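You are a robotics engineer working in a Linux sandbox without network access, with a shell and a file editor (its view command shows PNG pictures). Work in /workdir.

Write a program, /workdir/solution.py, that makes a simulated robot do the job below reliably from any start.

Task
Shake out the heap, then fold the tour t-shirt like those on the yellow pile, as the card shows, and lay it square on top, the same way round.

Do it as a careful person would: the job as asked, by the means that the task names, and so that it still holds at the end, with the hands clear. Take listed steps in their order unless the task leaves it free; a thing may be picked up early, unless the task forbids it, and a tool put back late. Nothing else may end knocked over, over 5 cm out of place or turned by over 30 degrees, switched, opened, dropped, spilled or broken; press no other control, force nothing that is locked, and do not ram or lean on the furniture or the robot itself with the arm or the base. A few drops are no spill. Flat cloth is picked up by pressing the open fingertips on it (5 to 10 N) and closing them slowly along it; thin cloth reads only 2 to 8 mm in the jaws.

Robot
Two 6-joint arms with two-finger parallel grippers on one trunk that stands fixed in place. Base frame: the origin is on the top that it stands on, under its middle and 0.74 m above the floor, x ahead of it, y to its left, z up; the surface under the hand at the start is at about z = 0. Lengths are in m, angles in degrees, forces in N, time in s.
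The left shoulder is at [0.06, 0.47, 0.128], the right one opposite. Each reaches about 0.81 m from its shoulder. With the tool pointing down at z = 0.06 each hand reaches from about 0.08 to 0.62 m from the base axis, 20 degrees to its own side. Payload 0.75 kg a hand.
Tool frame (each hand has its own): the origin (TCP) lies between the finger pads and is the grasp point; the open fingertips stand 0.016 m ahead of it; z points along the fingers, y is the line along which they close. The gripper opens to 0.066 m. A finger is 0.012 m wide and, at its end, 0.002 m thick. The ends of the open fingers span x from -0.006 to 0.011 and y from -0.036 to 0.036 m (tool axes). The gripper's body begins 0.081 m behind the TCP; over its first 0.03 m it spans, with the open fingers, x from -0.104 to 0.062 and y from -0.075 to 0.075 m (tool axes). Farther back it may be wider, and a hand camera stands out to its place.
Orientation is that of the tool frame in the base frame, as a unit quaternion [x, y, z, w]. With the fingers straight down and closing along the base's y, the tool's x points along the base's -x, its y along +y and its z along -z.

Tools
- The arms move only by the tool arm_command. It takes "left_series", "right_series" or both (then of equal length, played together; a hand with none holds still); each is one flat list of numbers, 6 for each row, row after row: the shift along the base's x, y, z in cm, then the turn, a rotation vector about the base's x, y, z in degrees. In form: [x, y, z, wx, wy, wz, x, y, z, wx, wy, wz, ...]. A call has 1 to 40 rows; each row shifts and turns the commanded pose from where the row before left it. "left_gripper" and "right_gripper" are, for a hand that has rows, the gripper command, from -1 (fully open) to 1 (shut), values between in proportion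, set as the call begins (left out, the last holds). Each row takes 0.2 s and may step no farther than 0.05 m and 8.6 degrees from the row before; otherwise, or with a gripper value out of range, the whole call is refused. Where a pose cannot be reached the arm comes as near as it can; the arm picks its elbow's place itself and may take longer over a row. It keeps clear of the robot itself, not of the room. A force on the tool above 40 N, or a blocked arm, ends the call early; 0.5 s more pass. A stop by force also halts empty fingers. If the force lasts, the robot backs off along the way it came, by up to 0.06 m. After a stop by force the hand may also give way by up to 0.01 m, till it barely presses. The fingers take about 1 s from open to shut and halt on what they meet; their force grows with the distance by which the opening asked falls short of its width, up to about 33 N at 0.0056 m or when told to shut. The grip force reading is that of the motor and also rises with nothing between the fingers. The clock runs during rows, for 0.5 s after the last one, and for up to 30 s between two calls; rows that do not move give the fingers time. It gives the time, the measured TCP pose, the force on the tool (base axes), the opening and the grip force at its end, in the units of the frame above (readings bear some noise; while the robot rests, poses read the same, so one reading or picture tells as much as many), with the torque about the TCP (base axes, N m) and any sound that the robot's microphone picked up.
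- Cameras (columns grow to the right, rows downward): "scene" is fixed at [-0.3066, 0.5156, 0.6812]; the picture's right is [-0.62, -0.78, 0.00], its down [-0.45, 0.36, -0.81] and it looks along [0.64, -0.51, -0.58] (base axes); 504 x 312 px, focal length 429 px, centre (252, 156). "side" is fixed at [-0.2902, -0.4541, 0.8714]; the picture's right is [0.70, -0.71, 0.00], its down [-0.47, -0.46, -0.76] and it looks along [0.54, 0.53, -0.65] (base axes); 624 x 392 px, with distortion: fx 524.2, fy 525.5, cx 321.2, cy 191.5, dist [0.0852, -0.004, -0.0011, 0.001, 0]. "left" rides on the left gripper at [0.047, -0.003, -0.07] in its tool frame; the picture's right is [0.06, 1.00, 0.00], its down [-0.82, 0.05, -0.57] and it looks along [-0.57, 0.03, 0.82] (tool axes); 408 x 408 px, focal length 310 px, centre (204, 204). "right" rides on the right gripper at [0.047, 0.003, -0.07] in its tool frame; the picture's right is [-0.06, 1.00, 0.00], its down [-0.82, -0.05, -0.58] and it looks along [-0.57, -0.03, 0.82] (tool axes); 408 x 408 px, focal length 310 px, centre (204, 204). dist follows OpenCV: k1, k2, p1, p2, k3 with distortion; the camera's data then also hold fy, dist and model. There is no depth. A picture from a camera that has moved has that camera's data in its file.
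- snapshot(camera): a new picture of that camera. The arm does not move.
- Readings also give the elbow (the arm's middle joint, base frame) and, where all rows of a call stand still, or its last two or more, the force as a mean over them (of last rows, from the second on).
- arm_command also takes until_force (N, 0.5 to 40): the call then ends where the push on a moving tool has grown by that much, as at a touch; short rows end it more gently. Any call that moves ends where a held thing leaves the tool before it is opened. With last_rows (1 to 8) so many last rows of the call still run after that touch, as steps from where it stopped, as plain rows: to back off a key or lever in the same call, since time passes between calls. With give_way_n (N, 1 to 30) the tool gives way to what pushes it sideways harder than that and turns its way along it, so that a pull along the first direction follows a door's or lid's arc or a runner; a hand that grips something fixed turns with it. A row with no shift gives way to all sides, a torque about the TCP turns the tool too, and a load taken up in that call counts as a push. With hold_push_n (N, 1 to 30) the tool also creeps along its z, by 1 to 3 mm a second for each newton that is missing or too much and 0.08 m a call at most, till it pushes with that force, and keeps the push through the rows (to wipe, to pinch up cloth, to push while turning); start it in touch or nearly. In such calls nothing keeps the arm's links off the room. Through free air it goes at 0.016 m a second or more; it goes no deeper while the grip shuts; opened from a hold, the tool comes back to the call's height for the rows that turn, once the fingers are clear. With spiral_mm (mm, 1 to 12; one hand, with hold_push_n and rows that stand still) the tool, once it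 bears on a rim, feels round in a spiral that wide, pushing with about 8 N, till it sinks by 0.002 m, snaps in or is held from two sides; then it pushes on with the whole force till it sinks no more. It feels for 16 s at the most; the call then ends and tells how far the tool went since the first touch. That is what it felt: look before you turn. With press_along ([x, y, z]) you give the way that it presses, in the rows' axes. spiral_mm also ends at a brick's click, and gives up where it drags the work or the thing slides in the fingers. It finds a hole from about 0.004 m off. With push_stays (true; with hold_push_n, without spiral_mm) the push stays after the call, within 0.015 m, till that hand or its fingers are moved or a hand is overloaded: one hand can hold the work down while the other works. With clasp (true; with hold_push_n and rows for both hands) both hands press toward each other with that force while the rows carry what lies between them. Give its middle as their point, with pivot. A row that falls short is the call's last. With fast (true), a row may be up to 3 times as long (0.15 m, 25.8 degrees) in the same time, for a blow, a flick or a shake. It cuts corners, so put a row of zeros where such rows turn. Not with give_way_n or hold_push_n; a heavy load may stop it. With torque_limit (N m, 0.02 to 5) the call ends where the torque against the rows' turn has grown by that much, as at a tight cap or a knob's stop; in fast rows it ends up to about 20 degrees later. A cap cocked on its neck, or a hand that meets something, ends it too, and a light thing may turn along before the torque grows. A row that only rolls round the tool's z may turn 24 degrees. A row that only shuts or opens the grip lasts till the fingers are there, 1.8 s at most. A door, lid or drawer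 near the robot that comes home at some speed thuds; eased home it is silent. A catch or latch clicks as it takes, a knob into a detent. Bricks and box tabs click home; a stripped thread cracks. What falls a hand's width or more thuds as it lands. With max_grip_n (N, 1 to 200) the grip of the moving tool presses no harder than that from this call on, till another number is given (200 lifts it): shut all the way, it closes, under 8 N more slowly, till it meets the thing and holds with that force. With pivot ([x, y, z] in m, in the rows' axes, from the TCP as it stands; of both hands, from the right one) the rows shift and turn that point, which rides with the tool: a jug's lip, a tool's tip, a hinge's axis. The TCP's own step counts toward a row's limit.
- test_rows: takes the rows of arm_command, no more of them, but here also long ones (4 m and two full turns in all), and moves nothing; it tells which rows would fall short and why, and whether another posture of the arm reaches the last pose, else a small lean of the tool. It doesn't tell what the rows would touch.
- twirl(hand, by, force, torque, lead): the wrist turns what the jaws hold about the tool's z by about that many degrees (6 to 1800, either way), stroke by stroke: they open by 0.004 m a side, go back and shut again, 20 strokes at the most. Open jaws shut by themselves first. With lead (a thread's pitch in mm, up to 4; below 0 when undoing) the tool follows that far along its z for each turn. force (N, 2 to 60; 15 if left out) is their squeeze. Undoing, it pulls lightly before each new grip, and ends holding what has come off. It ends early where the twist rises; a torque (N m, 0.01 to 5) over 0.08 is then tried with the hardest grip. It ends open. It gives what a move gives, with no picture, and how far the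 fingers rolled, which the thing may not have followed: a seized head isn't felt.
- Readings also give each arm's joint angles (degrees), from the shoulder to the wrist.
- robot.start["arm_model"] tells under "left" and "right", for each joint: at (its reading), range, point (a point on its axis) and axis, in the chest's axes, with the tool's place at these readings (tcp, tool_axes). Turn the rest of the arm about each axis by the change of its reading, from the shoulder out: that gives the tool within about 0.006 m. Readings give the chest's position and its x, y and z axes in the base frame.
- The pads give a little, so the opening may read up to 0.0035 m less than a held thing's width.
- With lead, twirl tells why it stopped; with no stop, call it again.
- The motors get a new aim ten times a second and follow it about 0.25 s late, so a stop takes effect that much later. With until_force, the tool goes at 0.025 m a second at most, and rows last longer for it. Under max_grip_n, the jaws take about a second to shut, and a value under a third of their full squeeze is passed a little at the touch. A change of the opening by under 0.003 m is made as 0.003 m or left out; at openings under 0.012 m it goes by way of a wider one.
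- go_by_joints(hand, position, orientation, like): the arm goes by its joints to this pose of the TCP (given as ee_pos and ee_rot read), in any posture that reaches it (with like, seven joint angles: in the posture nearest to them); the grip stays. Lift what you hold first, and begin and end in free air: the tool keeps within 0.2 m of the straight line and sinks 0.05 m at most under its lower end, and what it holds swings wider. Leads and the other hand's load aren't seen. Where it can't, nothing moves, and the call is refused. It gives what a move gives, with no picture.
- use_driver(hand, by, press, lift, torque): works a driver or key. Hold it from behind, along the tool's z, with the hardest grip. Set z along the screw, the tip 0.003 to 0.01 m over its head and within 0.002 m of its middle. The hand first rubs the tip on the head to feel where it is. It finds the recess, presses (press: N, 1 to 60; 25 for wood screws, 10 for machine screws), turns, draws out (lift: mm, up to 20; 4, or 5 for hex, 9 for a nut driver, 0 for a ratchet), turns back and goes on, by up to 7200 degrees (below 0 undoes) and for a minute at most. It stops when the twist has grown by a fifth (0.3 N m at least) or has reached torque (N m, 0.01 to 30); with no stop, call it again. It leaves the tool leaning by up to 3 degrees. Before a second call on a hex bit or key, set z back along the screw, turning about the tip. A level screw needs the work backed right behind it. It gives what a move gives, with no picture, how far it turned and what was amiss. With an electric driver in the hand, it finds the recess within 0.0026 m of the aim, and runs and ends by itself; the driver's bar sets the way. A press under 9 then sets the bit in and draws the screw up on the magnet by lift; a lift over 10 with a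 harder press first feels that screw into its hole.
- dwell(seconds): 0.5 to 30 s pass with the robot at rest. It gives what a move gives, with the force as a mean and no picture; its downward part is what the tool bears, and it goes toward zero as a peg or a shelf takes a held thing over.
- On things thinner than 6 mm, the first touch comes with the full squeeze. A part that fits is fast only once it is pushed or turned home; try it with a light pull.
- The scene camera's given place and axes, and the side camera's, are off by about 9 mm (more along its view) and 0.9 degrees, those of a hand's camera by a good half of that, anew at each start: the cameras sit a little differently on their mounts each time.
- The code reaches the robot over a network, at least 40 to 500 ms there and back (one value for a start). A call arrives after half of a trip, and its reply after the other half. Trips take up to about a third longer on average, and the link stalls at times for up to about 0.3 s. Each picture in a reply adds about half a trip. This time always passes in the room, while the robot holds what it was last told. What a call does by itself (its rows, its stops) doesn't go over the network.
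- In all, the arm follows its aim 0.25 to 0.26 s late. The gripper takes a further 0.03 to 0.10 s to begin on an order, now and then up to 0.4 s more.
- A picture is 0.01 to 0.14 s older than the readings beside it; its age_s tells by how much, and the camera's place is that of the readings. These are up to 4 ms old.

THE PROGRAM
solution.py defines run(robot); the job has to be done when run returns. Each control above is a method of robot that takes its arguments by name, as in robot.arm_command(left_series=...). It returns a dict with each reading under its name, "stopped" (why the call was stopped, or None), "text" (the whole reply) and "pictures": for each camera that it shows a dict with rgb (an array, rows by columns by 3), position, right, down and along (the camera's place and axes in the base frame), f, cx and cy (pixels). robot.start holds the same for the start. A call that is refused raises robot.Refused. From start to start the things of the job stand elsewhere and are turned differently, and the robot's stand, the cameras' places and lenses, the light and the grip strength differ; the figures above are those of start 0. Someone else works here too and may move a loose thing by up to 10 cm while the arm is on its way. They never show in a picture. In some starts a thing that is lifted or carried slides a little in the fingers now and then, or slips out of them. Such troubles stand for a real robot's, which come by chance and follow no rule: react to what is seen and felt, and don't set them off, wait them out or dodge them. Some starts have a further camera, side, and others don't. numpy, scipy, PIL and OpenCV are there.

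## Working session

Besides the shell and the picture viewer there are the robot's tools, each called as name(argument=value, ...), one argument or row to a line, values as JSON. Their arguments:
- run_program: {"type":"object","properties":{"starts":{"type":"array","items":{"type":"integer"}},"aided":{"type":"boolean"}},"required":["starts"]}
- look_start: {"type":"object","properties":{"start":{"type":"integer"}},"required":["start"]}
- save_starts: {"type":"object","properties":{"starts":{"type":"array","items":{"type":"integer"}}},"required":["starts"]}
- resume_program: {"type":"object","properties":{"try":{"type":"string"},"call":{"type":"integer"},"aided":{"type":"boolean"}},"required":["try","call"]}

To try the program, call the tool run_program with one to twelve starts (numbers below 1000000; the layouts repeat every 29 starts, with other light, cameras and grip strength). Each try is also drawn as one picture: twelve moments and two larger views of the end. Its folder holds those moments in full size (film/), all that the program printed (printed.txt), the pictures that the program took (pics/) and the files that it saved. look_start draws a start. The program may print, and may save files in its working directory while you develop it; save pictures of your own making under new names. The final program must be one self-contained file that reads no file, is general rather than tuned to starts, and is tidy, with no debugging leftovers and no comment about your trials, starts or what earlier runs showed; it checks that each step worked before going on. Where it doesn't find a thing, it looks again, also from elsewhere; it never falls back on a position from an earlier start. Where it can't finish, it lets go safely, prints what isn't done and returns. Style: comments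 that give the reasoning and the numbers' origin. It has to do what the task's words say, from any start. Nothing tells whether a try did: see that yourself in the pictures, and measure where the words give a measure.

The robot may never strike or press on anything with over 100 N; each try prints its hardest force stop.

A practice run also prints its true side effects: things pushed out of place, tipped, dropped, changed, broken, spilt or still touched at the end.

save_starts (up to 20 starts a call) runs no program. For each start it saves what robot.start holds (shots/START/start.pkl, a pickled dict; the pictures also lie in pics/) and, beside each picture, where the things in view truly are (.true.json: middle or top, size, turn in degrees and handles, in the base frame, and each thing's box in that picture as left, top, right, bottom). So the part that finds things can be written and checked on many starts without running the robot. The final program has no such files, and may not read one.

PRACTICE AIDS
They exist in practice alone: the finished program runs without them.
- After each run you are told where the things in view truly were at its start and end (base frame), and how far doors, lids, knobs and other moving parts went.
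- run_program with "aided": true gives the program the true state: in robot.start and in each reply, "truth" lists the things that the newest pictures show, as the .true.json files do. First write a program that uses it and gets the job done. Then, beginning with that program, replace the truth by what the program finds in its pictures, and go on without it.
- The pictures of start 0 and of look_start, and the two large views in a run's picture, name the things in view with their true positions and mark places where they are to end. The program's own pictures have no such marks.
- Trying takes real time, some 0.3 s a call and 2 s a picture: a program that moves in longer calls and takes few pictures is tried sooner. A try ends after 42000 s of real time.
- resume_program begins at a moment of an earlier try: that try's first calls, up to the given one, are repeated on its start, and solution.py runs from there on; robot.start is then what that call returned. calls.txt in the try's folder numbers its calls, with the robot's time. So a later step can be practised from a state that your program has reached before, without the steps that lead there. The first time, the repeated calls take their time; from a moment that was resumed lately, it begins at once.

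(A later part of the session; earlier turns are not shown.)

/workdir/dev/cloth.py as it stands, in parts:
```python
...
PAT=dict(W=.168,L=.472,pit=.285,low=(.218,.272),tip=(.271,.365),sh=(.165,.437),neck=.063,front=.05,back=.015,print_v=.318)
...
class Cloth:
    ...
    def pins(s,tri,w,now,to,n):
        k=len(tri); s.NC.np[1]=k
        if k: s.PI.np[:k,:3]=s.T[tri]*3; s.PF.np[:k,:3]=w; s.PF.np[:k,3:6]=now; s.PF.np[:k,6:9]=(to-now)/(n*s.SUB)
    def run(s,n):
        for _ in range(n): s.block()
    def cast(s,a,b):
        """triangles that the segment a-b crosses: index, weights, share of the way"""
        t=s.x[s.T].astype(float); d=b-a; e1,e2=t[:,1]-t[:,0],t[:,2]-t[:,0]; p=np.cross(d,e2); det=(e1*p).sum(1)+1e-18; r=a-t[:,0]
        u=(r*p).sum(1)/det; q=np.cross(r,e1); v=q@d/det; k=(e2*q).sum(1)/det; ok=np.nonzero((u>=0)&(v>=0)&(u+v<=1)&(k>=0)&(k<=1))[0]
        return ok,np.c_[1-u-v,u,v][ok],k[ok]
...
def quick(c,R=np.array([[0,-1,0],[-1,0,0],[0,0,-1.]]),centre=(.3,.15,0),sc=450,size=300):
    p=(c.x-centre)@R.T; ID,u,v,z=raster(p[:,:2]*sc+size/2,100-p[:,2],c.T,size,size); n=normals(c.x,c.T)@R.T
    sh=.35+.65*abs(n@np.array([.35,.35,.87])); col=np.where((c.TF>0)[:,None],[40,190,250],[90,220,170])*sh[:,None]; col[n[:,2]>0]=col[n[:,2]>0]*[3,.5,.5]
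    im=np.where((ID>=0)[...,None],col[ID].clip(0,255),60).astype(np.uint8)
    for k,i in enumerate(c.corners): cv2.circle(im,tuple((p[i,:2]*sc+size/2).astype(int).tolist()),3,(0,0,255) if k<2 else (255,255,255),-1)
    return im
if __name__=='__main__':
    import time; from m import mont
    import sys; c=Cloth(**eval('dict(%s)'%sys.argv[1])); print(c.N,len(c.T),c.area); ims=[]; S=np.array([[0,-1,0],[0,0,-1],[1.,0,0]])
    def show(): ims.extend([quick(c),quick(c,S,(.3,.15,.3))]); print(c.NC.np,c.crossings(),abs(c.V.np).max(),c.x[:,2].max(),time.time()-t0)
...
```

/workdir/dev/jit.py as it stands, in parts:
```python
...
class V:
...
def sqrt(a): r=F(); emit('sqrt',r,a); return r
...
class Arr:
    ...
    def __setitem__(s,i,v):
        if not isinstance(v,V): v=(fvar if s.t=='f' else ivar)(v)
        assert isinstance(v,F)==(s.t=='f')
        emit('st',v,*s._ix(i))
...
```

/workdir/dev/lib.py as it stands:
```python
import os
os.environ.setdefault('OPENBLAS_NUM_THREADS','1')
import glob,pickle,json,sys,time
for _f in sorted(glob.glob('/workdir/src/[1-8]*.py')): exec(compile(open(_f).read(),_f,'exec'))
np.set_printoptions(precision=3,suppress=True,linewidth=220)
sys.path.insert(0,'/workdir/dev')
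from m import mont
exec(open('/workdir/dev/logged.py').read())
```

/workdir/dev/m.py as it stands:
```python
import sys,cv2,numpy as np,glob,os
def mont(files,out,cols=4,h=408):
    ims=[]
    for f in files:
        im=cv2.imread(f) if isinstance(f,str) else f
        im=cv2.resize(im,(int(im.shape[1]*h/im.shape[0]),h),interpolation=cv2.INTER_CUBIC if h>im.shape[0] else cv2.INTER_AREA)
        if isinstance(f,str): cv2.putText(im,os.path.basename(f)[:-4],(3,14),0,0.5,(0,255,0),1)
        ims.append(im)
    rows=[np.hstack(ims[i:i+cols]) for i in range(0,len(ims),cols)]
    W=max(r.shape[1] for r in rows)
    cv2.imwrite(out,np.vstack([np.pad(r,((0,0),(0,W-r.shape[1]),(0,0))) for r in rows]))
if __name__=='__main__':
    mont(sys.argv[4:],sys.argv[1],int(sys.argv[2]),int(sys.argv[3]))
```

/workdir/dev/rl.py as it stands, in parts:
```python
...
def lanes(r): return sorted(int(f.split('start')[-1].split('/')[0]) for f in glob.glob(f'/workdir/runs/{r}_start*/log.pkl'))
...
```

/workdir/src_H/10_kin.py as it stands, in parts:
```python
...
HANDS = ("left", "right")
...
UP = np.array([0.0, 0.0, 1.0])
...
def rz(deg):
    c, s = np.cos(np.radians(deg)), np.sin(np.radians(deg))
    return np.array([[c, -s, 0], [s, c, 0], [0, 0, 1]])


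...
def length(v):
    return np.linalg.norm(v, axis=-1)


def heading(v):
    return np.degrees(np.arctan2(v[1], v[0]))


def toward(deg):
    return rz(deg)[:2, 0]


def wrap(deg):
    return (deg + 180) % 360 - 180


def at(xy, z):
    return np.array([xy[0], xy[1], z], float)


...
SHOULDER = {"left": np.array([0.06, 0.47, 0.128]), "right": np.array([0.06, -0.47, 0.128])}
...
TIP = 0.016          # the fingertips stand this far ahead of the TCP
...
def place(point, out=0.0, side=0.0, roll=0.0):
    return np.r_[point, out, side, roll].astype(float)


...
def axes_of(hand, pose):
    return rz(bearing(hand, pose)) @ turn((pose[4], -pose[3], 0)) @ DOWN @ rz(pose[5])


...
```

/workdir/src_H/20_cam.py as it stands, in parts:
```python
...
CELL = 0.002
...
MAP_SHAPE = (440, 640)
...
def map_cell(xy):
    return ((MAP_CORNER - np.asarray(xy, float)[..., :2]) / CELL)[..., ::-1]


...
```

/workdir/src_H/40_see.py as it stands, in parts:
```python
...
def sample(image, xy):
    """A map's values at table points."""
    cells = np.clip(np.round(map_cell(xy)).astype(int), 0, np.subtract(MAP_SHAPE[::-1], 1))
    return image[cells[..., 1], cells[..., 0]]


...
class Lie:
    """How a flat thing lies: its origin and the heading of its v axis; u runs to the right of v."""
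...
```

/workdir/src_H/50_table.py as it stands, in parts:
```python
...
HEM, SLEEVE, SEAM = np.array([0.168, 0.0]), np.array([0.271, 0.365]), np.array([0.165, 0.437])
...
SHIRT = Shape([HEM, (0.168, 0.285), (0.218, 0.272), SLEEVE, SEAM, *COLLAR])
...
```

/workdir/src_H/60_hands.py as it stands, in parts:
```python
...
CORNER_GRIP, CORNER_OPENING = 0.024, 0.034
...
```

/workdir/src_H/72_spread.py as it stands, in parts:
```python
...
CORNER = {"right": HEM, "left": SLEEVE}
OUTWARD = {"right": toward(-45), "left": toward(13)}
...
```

View /workdir/view/a.jpg

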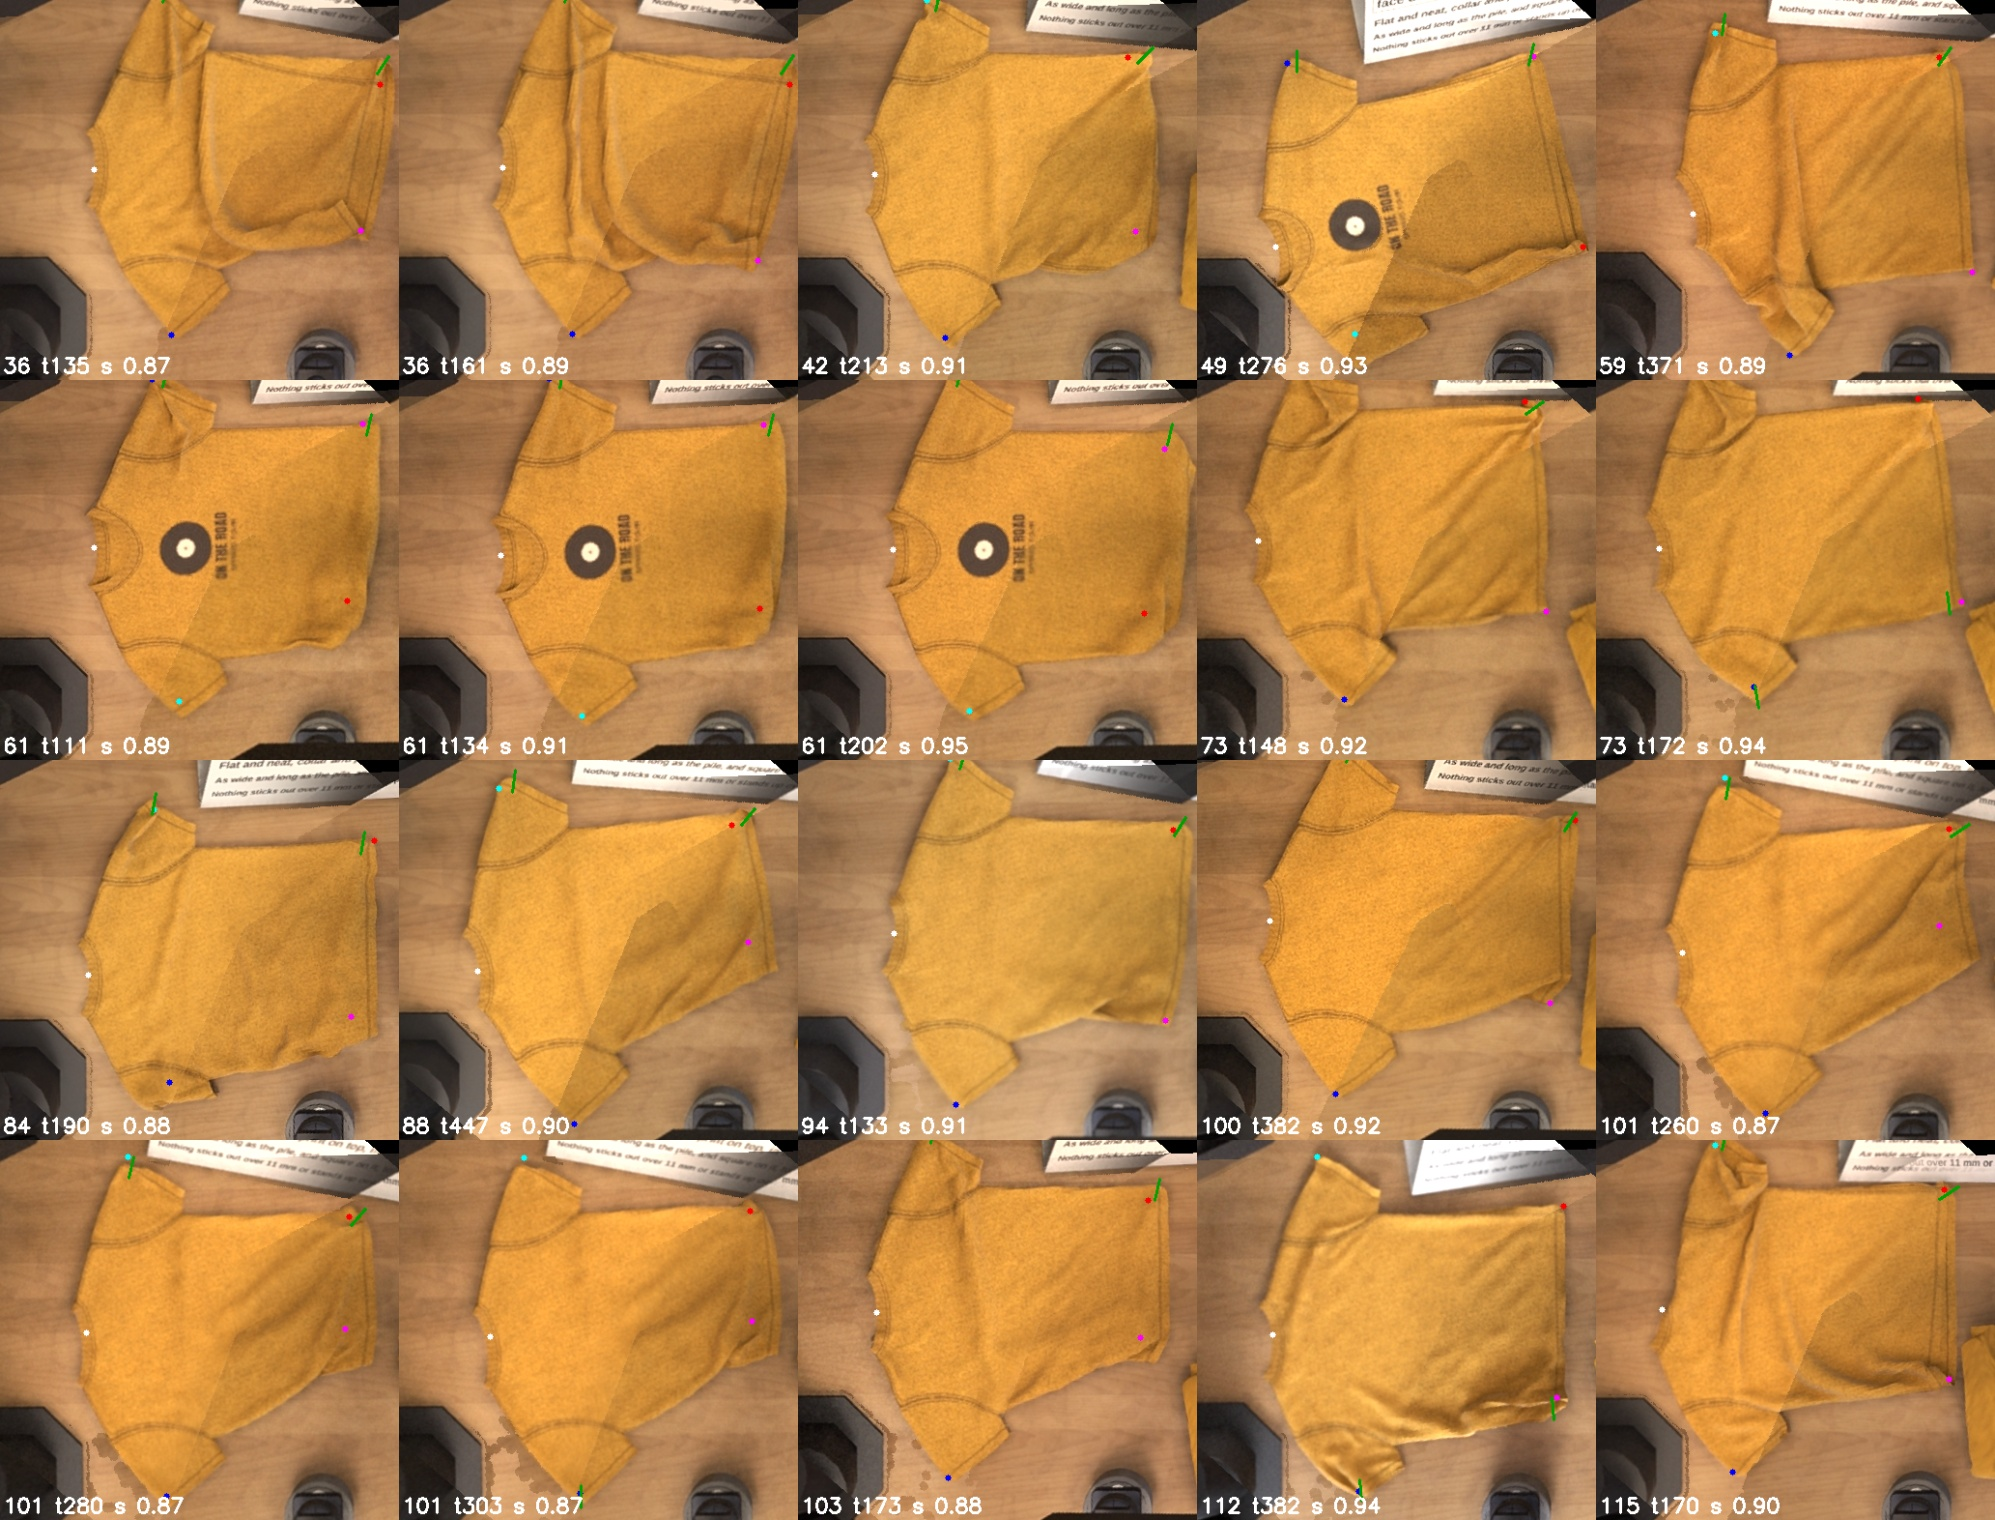

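```bash
cd /workdir/dev; cat > r72.py <<'E'
from r5 import *
seen={}
for r in('021','022','024','025'):
  for n in lanes(r):
    for k,t,w,a,rep in L(n,r):
        if k=='note' and a[0]=='pile' and 'space' in rep: seen[n%29]=(n,rep); break
pickle.dump(seen,open('/tmp/spaces.pkl','wb'))
for m in sorted(seen):
    n,rep=seen[m]; lie=Lie(*rep['layout']); sp=rep['space'].astype(np.float32); f=lambda uv:sample(sp,lie.place(np.array([uv])))[0]*1e3
    print(m,n,'o',lie.origin,'way',lie.way,'farhem %.0f'%f(HEM),lie.place(HEM),'nearhem %.0f'%f(HEM*(-1,1)),lie.place(HEM*(-1,1)),'farsl %.0f cuff %.0f'%(f(SLEEVE),f((.218,.272))),'nearsl %.0f sh %.0f'%(f(SLEEVE*(-1,1)),1e3*length(lie.place(SLEEVE*(-1,1))-SHOULDER['left'][:2])),'all %.0f'%(sample(sp,lie.place(SHIRT.points)).min()*1e3))
E
python3 r72.py
```

```text
0 87 o [ 0.265 -0.09 ] way 82 farhem 31 [ 0.431 -0.113] nearhem 42 [ 0.099 -0.067] farsl 105 cuff 76 nearsl 58 sh 161 all 22
1 117 o [ 0.32  -0.065] way 98 farhem 17 [ 0.486 -0.042] nearhem 14 [ 0.154 -0.088] farsl 103 cuff 26 nearsl 48 sh 219 all 16
2 60 o [ 0.31 -0.1 ] way 90 farhem 56 [ 0.478 -0.1  ] nearhem 44 [ 0.142 -0.1  ] farsl 158 cuff 76 nearsl 86 sh 206 all 44
3 61 o [ 0.315 -0.095] way 90 farhem 48 [ 0.483 -0.095] nearhem 39 [ 0.147 -0.095] farsl 146 cuff 68 nearsl 95 sh 201 all 40
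4 62 o [ 0.28  -0.095] way 90 farhem 54 [ 0.448 -0.095] nearhem 48 [ 0.112 -0.095] farsl 140 cuff 54 nearsl 64 sh 206 all 30
5 121 o [ 0.3   -0.065] way 90 farhem 44 [ 0.468 -0.065] nearhem 31 [ 0.132 -0.065] farsl 122 cuff 36 nearsl 70 sh 173 all 14
6 93 o [ 0.325 -0.055] way 90 farhem 22 [ 0.493 -0.055] nearhem 34 [ 0.157 -0.055] farsl 139 cuff 82 nearsl 58 sh 160 all 21
7 123 o [ 0.295 -0.09 ] way 86 farhem 38 [ 0.463 -0.102] nearhem 41 [ 0.127 -0.078] farsl 132 cuff 38 nearsl 70 sh 177 all 37
8 124 o [ 0.3   -0.075] way 90 farhem 21 [ 0.468 -0.075] nearhem 42 [ 0.132 -0.075] farsl 123 cuff 34 nearsl 76 sh 183 all 20
9 67 o [ 0.295 -0.07 ] way 86 farhem 24 [ 0.463 -0.082] nearhem 48 [ 0.127 -0.058] farsl 100 cuff 30 nearsl 52 sh 157 all 16
10 126 o [ 0.33  -0.055] way 90 farhem 20 [ 0.498 -0.055] nearhem 16 [ 0.162 -0.055] farsl 134 cuff 40 nearsl 57 sh 160 all 17
11 127 o [ 0.32  -0.055] way 90 farhem 26 [ 0.488 -0.055] nearhem 44 [ 0.152 -0.055] farsl 138 cuff 95 nearsl 62 sh 160 all 20
12 99 o [ 0.295 -0.075] way 94 farhem 36 [ 0.463 -0.063] nearhem 59 [ 0.127 -0.087] farsl 184 cuff 97 nearsl 48 sh 209 all 16
13 129 o [ 0.29 -0.07] way 86 farhem 34 [ 0.458 -0.082] nearhem 18 [ 0.122 -0.058] farsl 138 cuff 40 nearsl 54 sh 158 all 18
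14 130 o [ 0.28  -0.075] way 94 farhem 26 [ 0.448 -0.063] nearhem 68 [ 0.112 -0.087] farsl 42 cuff 47 nearsl 50 sh 214 all 21
15 73 o [ 0.35  -0.035] way 94 farhem 18 [ 0.518 -0.023] nearhem 20 [ 0.182 -0.047] farsl 137 cuff 118 nearsl 60 sh 160 all 15
16 103 o [ 0.315 -0.065] way 90 farhem 37 [ 0.483 -0.065] nearhem 30 [ 0.147 -0.065] farsl 151 cuff 88 nearsl 70 sh 171 all 23
17 133 o [ 0.33 -0.06] way 90 farhem 28 [ 0.498 -0.06 ] nearhem 39 [ 0.162 -0.06 ] farsl 144 cuff 88 nearsl 64 sh 165 all 22
18 134 o [ 0.31  -0.065] way 98 farhem 30 [ 0.476 -0.042] nearhem 22 [ 0.144 -0.088] farsl 54 cuff 34 nearsl 44 sh 222 all 16
19 77 o [ 0.325 -0.065] way 90 farhem 34 [ 0.493 -0.065] nearhem 38 [ 0.157 -0.065] farsl 140 cuff 148 nearsl 70 sh 170 all 28
20 136 o [ 0.325 -0.065] way 106 farhem 26 [ 0.486 -0.019] nearhem 38 [ 0.164 -0.111] farsl 112 cuff 14 nearsl 19 sh 276 all 15
21 137 o [ 0.305 -0.08 ] way 90 farhem 52 [ 0.473 -0.08 ] nearhem 44 [ 0.137 -0.08 ] farsl 154 cuff 124 nearsl 82 sh 187 all 32
23 110 o [ 0.315 -0.055] way 90 farhem 17 [ 0.483 -0.055] nearhem 24 [ 0.147 -0.055] farsl 132 cuff 35 nearsl 58 sh 161 all 14
24 82 o [ 0.355 -0.045] way 98 farhem 30 [ 0.521 -0.022] nearhem 25 [ 0.189 -0.068] farsl 88 cuff 20 nearsl 80 sh 193 all 17
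25 112 o [ 0.295 -0.075] way 94 farhem 46 [ 0.463 -0.063] nearhem 57 [ 0.127 -0.087] farsl 129 cuff 42 nearsl 58 sh 209 all 20
26 84 o [ 0.265 -0.095] way 94 farhem 68 [ 0.433 -0.083] nearhem 34 [ 0.097 -0.107] farsl 96 cuff 26 nearsl 26 sh 238 all 24
27 85 o [ 0.3   -0.075] way 90 farhem 28 [ 0.468 -0.075] nearhem 56 [ 0.132 -0.075] farsl 156 cuff 78 nearsl 80 sh 183 all 28
28 115 o [ 0.305 -0.055] way 90 farhem 22 [ 0.473 -0.055] nearhem 10 [ 0.137 -0.055] farsl 156 cuff 92 nearsl 58 sh 162 all 10
```

```bash
cd /workdir/dev; cat > r73.py <<'E'
# diagonal stage: which corners were held, what was decided
from r5 import *
nm=['h','h','s','s']; out=[]
for r in('024','025'):
  for n in lanes(r):
    G=L(n,r); o=[]; rel=None
    for k,t,w,a,rep in G:
        if k!='note': continue
        if a[0]=='release': rel=rep
        if a[0]=='look' and a[1]=='trail': o.append('t')
        if a[0]=='look' and a[1]=='keep':
            tr=rep['truth']; C=np.array(tr['own_corners'])[:,:2]; s=''
            for h in HANDS:
                p=rel['pose'][h]; tip=(p[:3]+TIP*axes_of(h,p)[:,2])[:2]; dd=length(C-tip); s+='%s%d'%(nm[dd.argmin()],dd.min()*100)
            cur=dict(r=r,n=n,t=t,s=s,open=tr['lies_open'])
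        if a[0]=='say' and str(a[1])[:1] in'AB' and '/' in str(a[1]): o.append('[%s %s]'%(cur['s'],a[1])); out.append(dict(cur,d=a[1]))
        if a[0]=='say' and str(a[1]).isdigit(): o.append(a[1]) if o[-1]!='t' else o.__setitem__(-1,a[1])
        if a[0]=='say' and a[1] in('side',) and o[-1][0]!='|': o.append('|%d|'%t)
    print(n,*o)
pickle.dump(out,open('/tmp/keeps.pkl','wb'))
E
python3 r73.py
```

```text
87 223 511 [h2s0 B61/-150] 483 [s2h7 B105/-47] 470 [h3s6 B27/-41] 499 [s0h0 A174/-45] |199| 227 463 472 518 [s1h0 B144/-28] 501 [h0s4 B45/-160] 485 [s3h2 B112/-53] 504 [h1s0 B59/-146] 499 [s1h2 A168/-37] |481|
88 262 501 [s0h1 A170/-47] |88| 488 [s1h2 A210/-58] |315| 537 [s1h1 A204/-59] |543|
93 248 526 [s0h1 A221/-73] |87|
94 236 492 [s1h2 A186/-49] |87| 510 [s1h0 A199/-63] |326|
97 262 495 [s0h0 A200/-49] |102| 342 477 496 [s1s2 B241/-216] 525 [s2h0 A212/-63]
99 240 512 [h2s3 B67/-130] 468 [s1s1 B15/-235] 468 [s0s0 B257/-260] 525 [s3h0 A202/-63]
100 231 483 499 [s8h0 B142/-23] 501 211 490 [s10h0 B63/-23] 490 [h2s0 B53/-134] 460 504 [h3s0 B61/-91] 470 [s1h2 A147/-47] |294|
101 211 507 [h2s4 B39/-125] 491 [s1h1 A160/-59] |129| 484 [s1h3 A156/-55] |356| 491 [s2s0 B231/-201] 501 [s2h0 A188/-57] |623|
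103 256 509 [s0h2 A162/-69] |95| 358 493 [h0s0 B61/-173] 467 [s1s0 B227/-220] 537 [s0h0 A184/-57] |657|
110 221 536 [h1s1 B122/-172] 486 [s3h4 A168/-32] |119| 353 495 [h3s3 B67/-95] 440 456 477 [s1s1 B289/-243] 501 [s1h0 A180/-45] |440|
112 208 530 [h2s0 B50/-172] 471 [s4h9 B132/-67] 479 [h3s21 B0/-23] 436 487 [h1s1 B91/-162] 476 [s2h4 A147/-51] |249|
115 222 519 [h1s1 B49/-154] 521 [s1h0 A152/-69] |145| 360 497 [h0s1 B61/-163] 486 [s1s1 B237/-251] 518 [s0h0 A176/-49] 513 [s0h1 A221/-79] |578|
117 201 427 511 [h0s1 B75/-193] 461 504 [s2h0 A166/-43] |157| 503 [s1h2 A166/-45] 515 [s2h0 A206/-59] |343| 514 [s1h1 A206/-81] |445| 530 [s2h1 A204/-53] |547|
121 240 500 [s2h1 A214/-73] |94| 185 327 486 497 [s1h0 A204/-55] |386| 179
123 232 501 [s1h0 A209/-51] |93| 344 486 490 [s1s0 B223/-225] 537 [s0h0 A184/-54] 506 [s0h0 B174/-97] 501 455 490 [s1h0 A199/-53] |546|
124 227 527 [h1s1 B49/-174] 541 [s3h0 A158/-57] |120| 467 [s0h10 B138/-67] 457 513 [s0h1 A212/-69] |290| 496 [s1h0 A196/-69] |412| 473 [s0s5 B25/-86] 479 [h6s0 B39/-132] 495 [s0s1 B215/-209] 495 [s1h1 A178/-65]
126 249 507 [s1h1 A184/-67] |102| 464 441 432 [s13h4 B105/-41] 504 [h1s2 B67/-170] 504 [s4h0 A148/-75] |323| 528 [s2h2 A212/-58] |456| 506 [s2s0 B212/-211] 462 458 518
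127 257 499 [s1h0 A204/-47] |105| 281 440 489 483 485 472 [s1s0 B51/-43] 461 472 451 [s22h13 B134/-69] 466 449 446 [h12s1 B45/-51]
129 242 519 [h0s0 B53/-25] 500 [s2h3 B140/-77] 488 [h0s4 B47/-128] 483 [s6h1 B116/-25] 514 [h2s0 B7/-63] 478 [s1s1 B259/-218] 516 [s0h0 A213/-53] |345| 363 495 [h0s0 B57/-122] 463
130 219 501 [h3s1 B43/-118] 514 [s1h1 A148/-33] |157| 504 [s2s1 B250/-165] 458 488 [h2s0 B65/-120] 513 [s3h1 A158/-73] |409| 513 [s1h1 A170/-55]
133 231 465 473 462 [s11h0 B67/-27] 518 [h1s0 B65/-148] 505 [s1s2 B250/-232] 505 [s0h2 A192/-60] |221| 485 [s1h4 A172/-63] |322| 490 [s2s0 B228/-191] 438 425 479 [s23h4 B107/-27] 455 474 489 [h4s2 B79/-71] 495
134 254 491 [s3h0 A198/-59] |89| 514 [s0h1 A156/-57] |187| 193 352 499 [s1h0 A215/-53] |499|
136 261 503 [s1h1 A200/-51] |90| 485 [s1s1 B271/-243] 484 [s0s1 B237/-275] 493 [s1s0 B247/-213] 499 [s2h0 A188/-53] |313| 502 [s0h0 A184/-47] |429| 495 [s1h0 A206/-57] |525| 530 [s0h1 A215/-71]
137 250 515 [s1h0 A206/-57] |88| 255 420 525 [h0s9 B33/-63] 447 487 [h2s3 B29/-41] 518 [s1h0 B22/-29] 525 [h2s0 B61/-174] 480 [s0s0 B244/-185] 516
```

```bash
cd /workdir/dev; cat > hz.py <<'E'
"""fast harness: side lays of the stand-in cloth by point pins"""
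from lib import *
from cloth import Cloth,quick,PAT
GL=np.array([[0,1.16],[0,1.065],[0,.97],[0,.87],[0,.775],[.083,.715],[.167,.655],[.25,.59],[.333,.53],[.417,.47],[.5,.41],[.583,.355],[.667,.305],[.75,.25],[.833,.195],[.917,.145],[1,.09],[1,.025]])
def pair(c,way,span,z,tilt=0):
    h=np.sqrt(span**2-tilt**2)*toward(way)/2; return np.array([at(c+h,z+tilt/2),at(c-h,z-tilt/2)])
def legs(a,b,speed=.45,rows=None):
    rows=rows or max(1,int(np.ceil(length(b-a).max()/(speed*.2)))); return list(np.linspace(a,b,rows+1)[1:])
class H:
    def __init__(s,seed=0,**kw):
        s.rng=np.random.default_rng(seed); s.c=Cloth(**kw); s.lie=Lie((.31,-.065),90); s.film=None
        ob=[(np.zeros(3),UP,.025),(np.zeros(3),UP*.001,.05),(at(SHOULDER['left'],-.02),at(SHOULDER['left'],.03),.085)]
        for i,(a,b,r) in enumerate(ob): s.c.OB.np[i]=[*a,*(b-a),r,1/((b-a)@(b-a))]
        s.c.NC.np[2]=len(ob); s.c.BOX.np[:7]=[.12,-.21,1,0,.10,.09,.028]
    def flat(s): s.c.NC.np[1]=0; s.c.flat(s.lie.origin,s.lie.way,-1); s.c.run(20)
    def ends(s): return np.array([s.lie.place(CORNER[h]-CORNER_GRIP*OUTWARD[h]) for h in HANDS])
    def mask(s):
        m=np.zeros(MAP_SHAPE,np.uint8)
        for t in np.round(map_cell(s.c.x[s.c.T][...,:2].astype(float))*8).astype(np.int32): cv2.fillConvexPoly(m,t,1,shift=3)
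        return m>0
    def grab(s,pts,tops):
        c=s.c; s.pins=[]
        for p,top in zip(pts,tops):
            tri,W=[],[]
            for d in((0,.004),(0,-.004),(.003,0)):
                t,w,k=c.cast(at(p+d,.3),at(p+d,-.01)); o=np.argsort(k)[:1 if top else 9]; tri+=list(t[o]); W+=list(w[o])
            if not tri: return False
            tri,W=np.array(tri),np.array(W); x=(c.x[c.T[tri]]*W[...,None]).sum(1); s.pins.append((tri,W,x-x.mean(0),x.mean(0)))
        s.pos=np.array([p[3] for p in s.pins]); s.hist=[s.pos]*8; s.cmd=s.pos; s.way0=heading(s.pos[0,:2]-s.pos[1,:2]); s.old=None; return True
    def pinpos(s):
        R=rz(heading(s.pos[0,:2]-s.pos[1,:2])-s.way0); o=[]
        for p,x in zip(s.pins,s.pos): q=x+p[2]@R.T-UP*.01*min(x[2]/.1,1); q[:,2]=np.maximum(q[:,2],.003); o.append(q)
        return np.vstack(o)
    def step(s,aim):
        c=s.c; old=s.pinpos(); s.hist=s.hist[1:]+[aim]; s.pos=s.pos+(s.hist[0]-s.pos)*.18
        c.pins(np.concatenate([p[0] for p in s.pins]),np.vstack([p[1] for p in s.pins]),old,s.pinpos(),5); c.run(5)
    def play(s,rows,idle=.65):
        for r in rows:
            for j in range(10): s.step(s.cmd+(r-s.cmd)*(j+1)/10)
            s.cmd=r
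            if s.film is not None: s.film.append(s.pic())
        for _ in range(int(idle/.02)): s.step(s.cmd)
    def pic(s): return np.vstack([quick(s.c,centre=(.28,.17,0),sc=300,size=200),quick(s.c,np.array([[1.,0,0],[0,0,-1],[0,1,0]]),(.28,.1,.28),300,200)])
    def free(s):
        s.c.NC.np[1]=0
        for _ in range(40): v=s.c.V.np; v*=np.minimum(1,.12/(length(v)+1e-9))[:,None]; s.c.run(1)
        s.c.run(80)
    def hang(s,span,depth=.439,tilt=0,high=(.32,.11)):
        high=np.array(high); a=s.cmd+UP*.07; line=a[0,:2]-a[1,:2]; rows=legs(s.cmd,a,.24)
        b=pair((high+a[:,:2].mean(0))/2,88+wrap(heading(line)-88)/3,min(span,length(line)),.6*depth); rows+=legs(a,b)
        c=pair(high,88,span,min(1.14*depth,.55-tilt/2),tilt); rows+=legs(b,c)+[c-UP*.1,c]*2+[c]*3; s.play(rows)
    def layG(s,span,depth=.439):
        e=s.ends(); first=np.array([.04,.12,104]); last=np.r_[e.mean(0),heading(e[0]-e[1])]; rows=[]
        for made,h in GL:
            x,y,way=first+(last-first)*(made,made,min(made*(2.5-1.5*made),1)); rows.append(pair(np.array([x,y]),way,span,h*depth,.075*min(h,1)))
        s.play(legs(s.cmd,rows[0],rows=5)+rows[1:])
    def span(s,slack=.03): e=s.ends(); return min(length(s.pos[0]-s.pos[1])+slack,length(e[0]-e[1])+.006)
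    def judge(s):
        c=s.c; x=c.x.astype(float); flat=c.uv.copy(); best=None
        for sg in(1,-1):
            uv=flat*(sg,1); w=np.ones(len(uv))
            for _ in range(6):
                a,b=np.average(uv,0,w),np.average(x[:,:2],0,w); M=((uv-a)*w[:,None]).T@(x[:,:2]-b); t=np.arctan2(M[0,1]-M[1,0],M[0,0]+M[1,1]); R=rz(np.degrees(t))[:2,:2]
                e=(x[:,:2]-b)@R-(uv-a); w=1/(1+(length(e)/.012)**2)
            if best is None or w.sum()>best[0]: best=w.sum(),e,uv,np.degrees(t)+90
        _,e,uv,way=best; at_=lambda p:e[np.argmin(length(uv-p)+abs(c.face))]*1e3
        return dict(open=s.mask().sum()*CELL**2/(c.area/c.layers),nh=at_(HEM*(-1,1)),fh=at_(HEM),ns=at_(SLEEVE*(-1,1)),fs=at_(SLEEVE),nk=(at_((.063,.472))+at_((-.063,.472)))/2,way=way)
def txt(j): return '%.2f nh(%d,%d) fh(%d,%d) ns(%d,%d) fs(%d,%d) nk%d w%d'%(j['open'],*j['nh'],*j['fh'],*j['ns'],*j['fs'],j['nk'][1],j['way'])
if __name__=='__main__':
    h=H(**eval('dict(%s)'%sys.argv[1])); ims=[]
    for top,uv in((0,(.151,.017)),(1,(.151,.017)),(1,(.135,.03))):
        t0=time.time(); h.flat(); h.grab([h.ends()[0],h.lie.place(uv)],(0,top)); sp=h.span(); h.hang(sp); ims.append(h.pic())
        k=np.argmin(length(h.c.uv*(-1,1)-HEM*(-1,1))+abs(h.c.face)); off=(h.c.x[k]-h.cmd[1])*1e3; h.layG(sp); h.free(); ims.append(h.pic()); print(top,off.round(),txt(h.judge()),time.time()-t0,flush=True)
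    cv2.imwrite('/workdir/view/a.jpg',cv2.resize(np.hstack(ims),None,fx=1.5,fy=1.5))
E
python3 hz.py "layers=2"
```

```text
0 [ -13.  -95. -312.] 1.02 nh(0,0) fh(-1,0) ns(0,-1) fs(0,1) nk0 w90 7.700413465499878
1 [  46.  -78. -315.] 1.01 nh(0,0) fh(-3,0) ns(1,-4) fs(0,1) nk-1 w89 6.845048904418945
1 [  25.  -55. -309.] 0.96 nh(-1,37) fh(-34,1) ns(1,-10) fs(0,2) nk-4 w92 6.832043886184692
```

View /workdir/view/a.jpg

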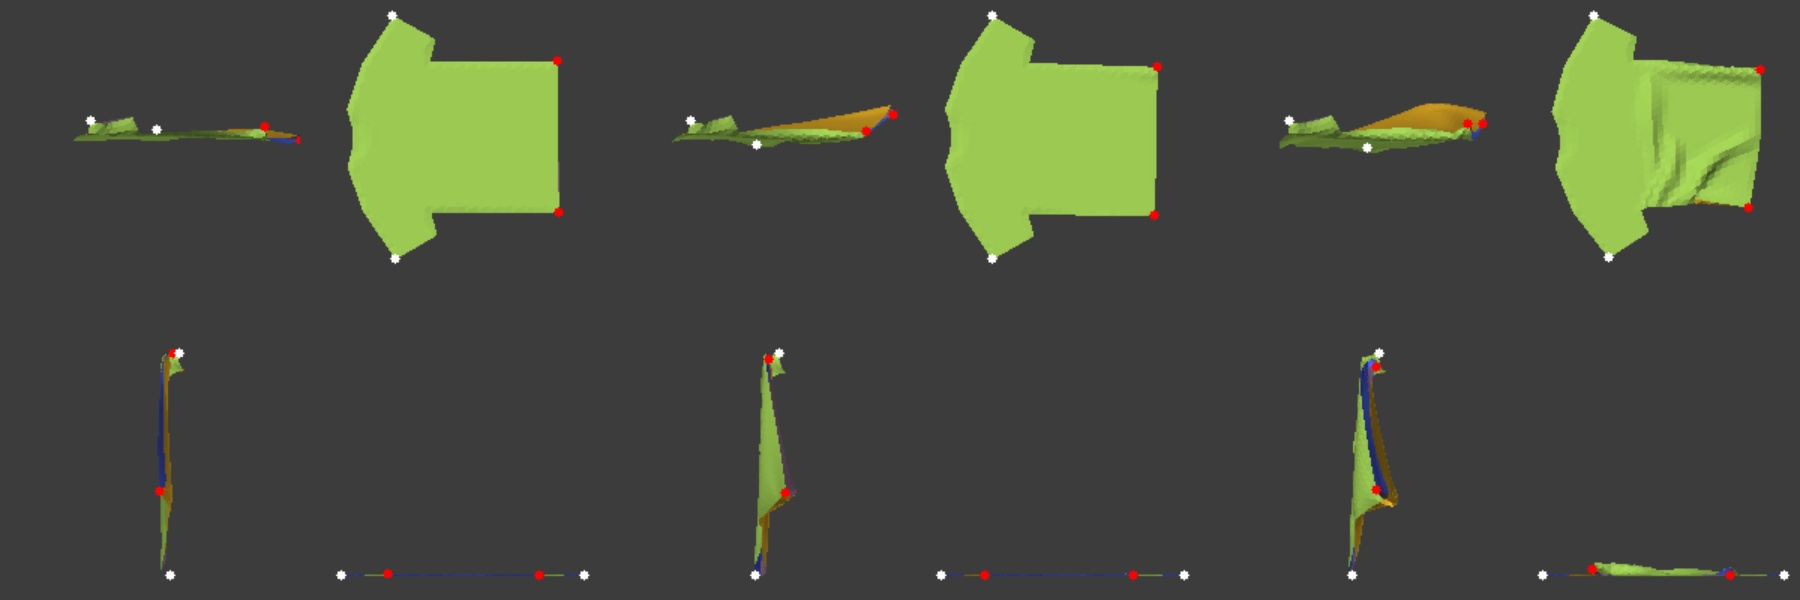

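```bash
cd /workdir/dev; cat > hz1.py <<'E'
from hz import *
import multiprocessing as mp
def one(kw):
    h=H(layers=2,**kw); o=[]
    for top,uv in((0,(.151,.017)),(1,(.151,.017)),(1,(.143,.02))):
        h.flat(); h.grab([h.ends()[0],h.lie.place(uv)],(0,top)); sp=h.span(); h.hang(sp,tilt=0)
        k=np.argmin(length(h.c.uv*(-1,1)-HEM*(-1,1))+abs(h.c.face)); off=(h.c.x[k]-h.cmd[1])*1e3; h.layG(sp); h.free(); o.append('   %s %s'%(off.round(),txt(h.judge())))
    print(kw,*o,sep='\n',flush=True)
K=[dict(mut=a,mu=b,c=c) for c in(.012,.016,.021) for a,b in((.25,.5),(.3,1.),(.6,1.))]
with mp.Pool(2,maxtasksperchild=1) as p: p.map(one,K,1)
E
time python3 hz1.py
```

```text
{'mut': 0.3, 'mu': 1.0, 'c': 0.012}
   [  14.  -94. -311.] 1.01 nh(0,0) fh(-1,0) ns(1,-1) fs(0,0) nk0 w90
   [  25.  -73. -319.] 0.99 nh(22,1) fh(-18,-1) ns(0,-2) fs(0,-1) nk-5 w89
   [ -14.  -59. -316.] 0.93 nh(55,29) fh(-43,3) ns(1,-6) fs(0,-1) nk-7 w92
{'mut': 0.25, 'mu': 0.5, 'c': 0.012}
   [  19.  -90. -312.] 1.02 nh(0,0) fh(0,0) ns(0,0) fs(0,0) nk0 w90
   [  48.  -74. -316.] 1.01 nh(0,0) fh(-3,0) ns(2,-3) fs(0,0) nk0 w89
   [ -12.  -53. -317.] 0.95 nh(45,30) fh(-38,5) ns(1,-6) fs(0,0) nk-3 w91
{'mut': 0.6, 'mu': 1.0, 'c': 0.012}
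   [  14.  -90. -312.] 1.01 nh(4,1) fh(-2,0) ns(1,-1) fs(0,0) nk-1 w90
   [  31.  -75. -319.] 0.99 nh(18,3) fh(-20,0) ns(1,-4) fs(0,-1) nk-2 w89
   [  -1.  -52. -317.] 0.96 nh(0,25) fh(-25,0) ns(1,-5) fs(-1,0) nk-4 w91
{'mut': 0.25, 'mu': 0.5, 'c': 0.016}
   [ -13.  -97. -312.] 1.02 nh(0,0) fh(-1,0) ns(0,-1) fs(0,0) nk0 w90
   [  48.  -78. -315.] 1.02 nh(0,0) fh(-2,0) ns(0,-1) fs(0,0) nk0 w89
   [  61.  -73. -304.] 1.02 nh(0,0) fh(-2,0) ns(0,-1) fs(0,0) nk0 w90
{'mut': 0.3, 'mu': 1.0, 'c': 0.016}
   [ -12.  -96. -312.] 1.01 nh(0,0) fh(-1,0) ns(1,-1) fs(0,0) nk0 w90
   [  50.  -78. -314.] 0.99 nh(18,0) fh(-19,-1) ns(1,-2) fs(0,-1) nk-1 w89
   [  19.  -65. -314.] 0.99 nh(21,0) fh(-19,0) ns(1,-2) fs(0,0) nk-2 w90
{'mut': 0.6, 'mu': 1.0, 'c': 0.016}
   [ -16.  -94. -312.] 1.01 nh(2,0) fh(-1,0) ns(1,-1) fs(0,0) nk-1 w90
   [  48.  -78. -315.] 1.00 nh(8,1) fh(-14,-1) ns(1,-3) fs(0,0) nk-1 w89
   [  -2.  -61. -316.] 0.98 nh(20,11) fh(-28,0) ns(1,-3) fs(0,0) nk-2 w90
{'mut': 0.25, 'mu': 0.5, 'c': 0.021}
   [ -15.  -97. -312.] 1.02 nh(0,0) fh(-1,0) ns(0,-1) fs(0,0) nk0 w90
   [  50.  -80. -314.] 1.02 nh(0,0) fh(-1,0) ns(0,-1) fs(0,0) nk0 w89
   [  61.  -75. -304.] 1.02 nh(0,0) fh(-2,0) ns(0,-1) fs(0,0) nk0 w90
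{'mut': 0.3, 'mu': 1.0, 'c': 0.021}
   [ -20.  -93. -313.] 1.02 nh(0,0) fh(-1,0) ns(1,-1) fs(0,0) nk0 w90
   [  51.  -81. -313.] 1.02 nh(0,0) fh(-2,0) ns(1,-1) fs(0,0) nk-1 w89
   [  65.  -75. -303.] 1.01 nh(1,1) fh(-5,0) ns(1,-2) fs(0,0) nk-1 w90
{'mut': 0.6, 'mu': 1.0, 'c': 0.021}
   [ -24.  -94. -312.] 1.02 nh(0,0) fh(-1,0) ns(1,-1) fs(0,0) nk-1 w90
   [  47.  -82. -314.] 1.01 nh(3,1) fh(-6,0) ns(1,-3) fs(0,0) nk-1 w89
   [  66.  -73. -304.] 1.00 nh(4,3) fh(-9,0) ns(1,-4) fs(0,0) nk-1 w90
real	1m46.675s
user	3m11.119s
sys	0m0.411s
```

```bash
cd /workdir; ls; ls src dev | head -150; wc -l src/*.py
```

```text
dev
old
pics
runs
shots
solution.py
src
src_B
src_C
src_D
src_E
src_E0
src_F
src_G
src_H
src_scoop
st
start0
view
dev:
ba0.py
ba1.py
build.py
cal_run.py
card.py
clean.py
cloth.py
cmp.py
col.py
cov.py
cov2.py
crop.py
d1.py
d2.py
dims.py
ds.py
dur.py
e1.py
eH.py
ed.py
ex.py
f1.py
f2.py
f3.py
fake.py
g1.py
g2.py
goA.py
goB.py
goC.py
goD.py
goE.py
goF.py
goG.py
goG22.py
goH.py
goS.py
hang.py
hz.py
hz1.py
jit.py
k1.py
kin.py
lay.py
lib.py
logged.py
m.py
many.py
mkstate.py
mont.py
o1.py
o2.py
o3.py
p1.py
p2.py
p3.py
p4.py
p5.py
pick.py
pile0.py
pile1.py
prof.py
q.py
q2.py
q3.py
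q4.py
r1.py
r10.py
r11.py
r12.py
r13.py
r14.py
r15.py
r16.py
r17.py
r2.py
r20.py
r21.py
r22.py
r23.py
r24.py
r25.py
r26.py
r27.py
r28.py
r29.py
r3.py
r30.py
r31.py
r32.py
r33.py
r34.py
r35.py
r36.py
r37.py
r38.py
r39.py
r4.py
r40.py
r41.py
r42.py
r43.py
r44.py
r45.py
r46.py
r47.py
r48.py
r49.py
r5.py
r50.py
r51.py
r52.py
r53.py
r54.py
r55.py
r56.py
r57.py
r58.py
r59.py
r6.py
r60.py
r61.py
r62.py
r63.py
r64.py
r65.py
r66.py
r67.py
r68.py
r69.py
r7.py
r70.py
r71.py
r72.py
r73.py
r8.py
r9.py
rl.py
runA.py
s1.py
sag.py
sheet.py
st.py
surv.py
sv.py
t1.py
t2.py
t3.py
t4.py
    12 src/00_head.py
   173 src/10_kin.py
   242 src/20_cam.py
   227 src/30_arms.py
   269 src/40_see.py
    80 src/50_table.py
   242 src/60_hands.py
   133 src/70_job.py
   292 src/72_spread.py
   121 src/74_fold.py
   136 src/76_stack.py
    44 src/78_run.py
  1971 total
```

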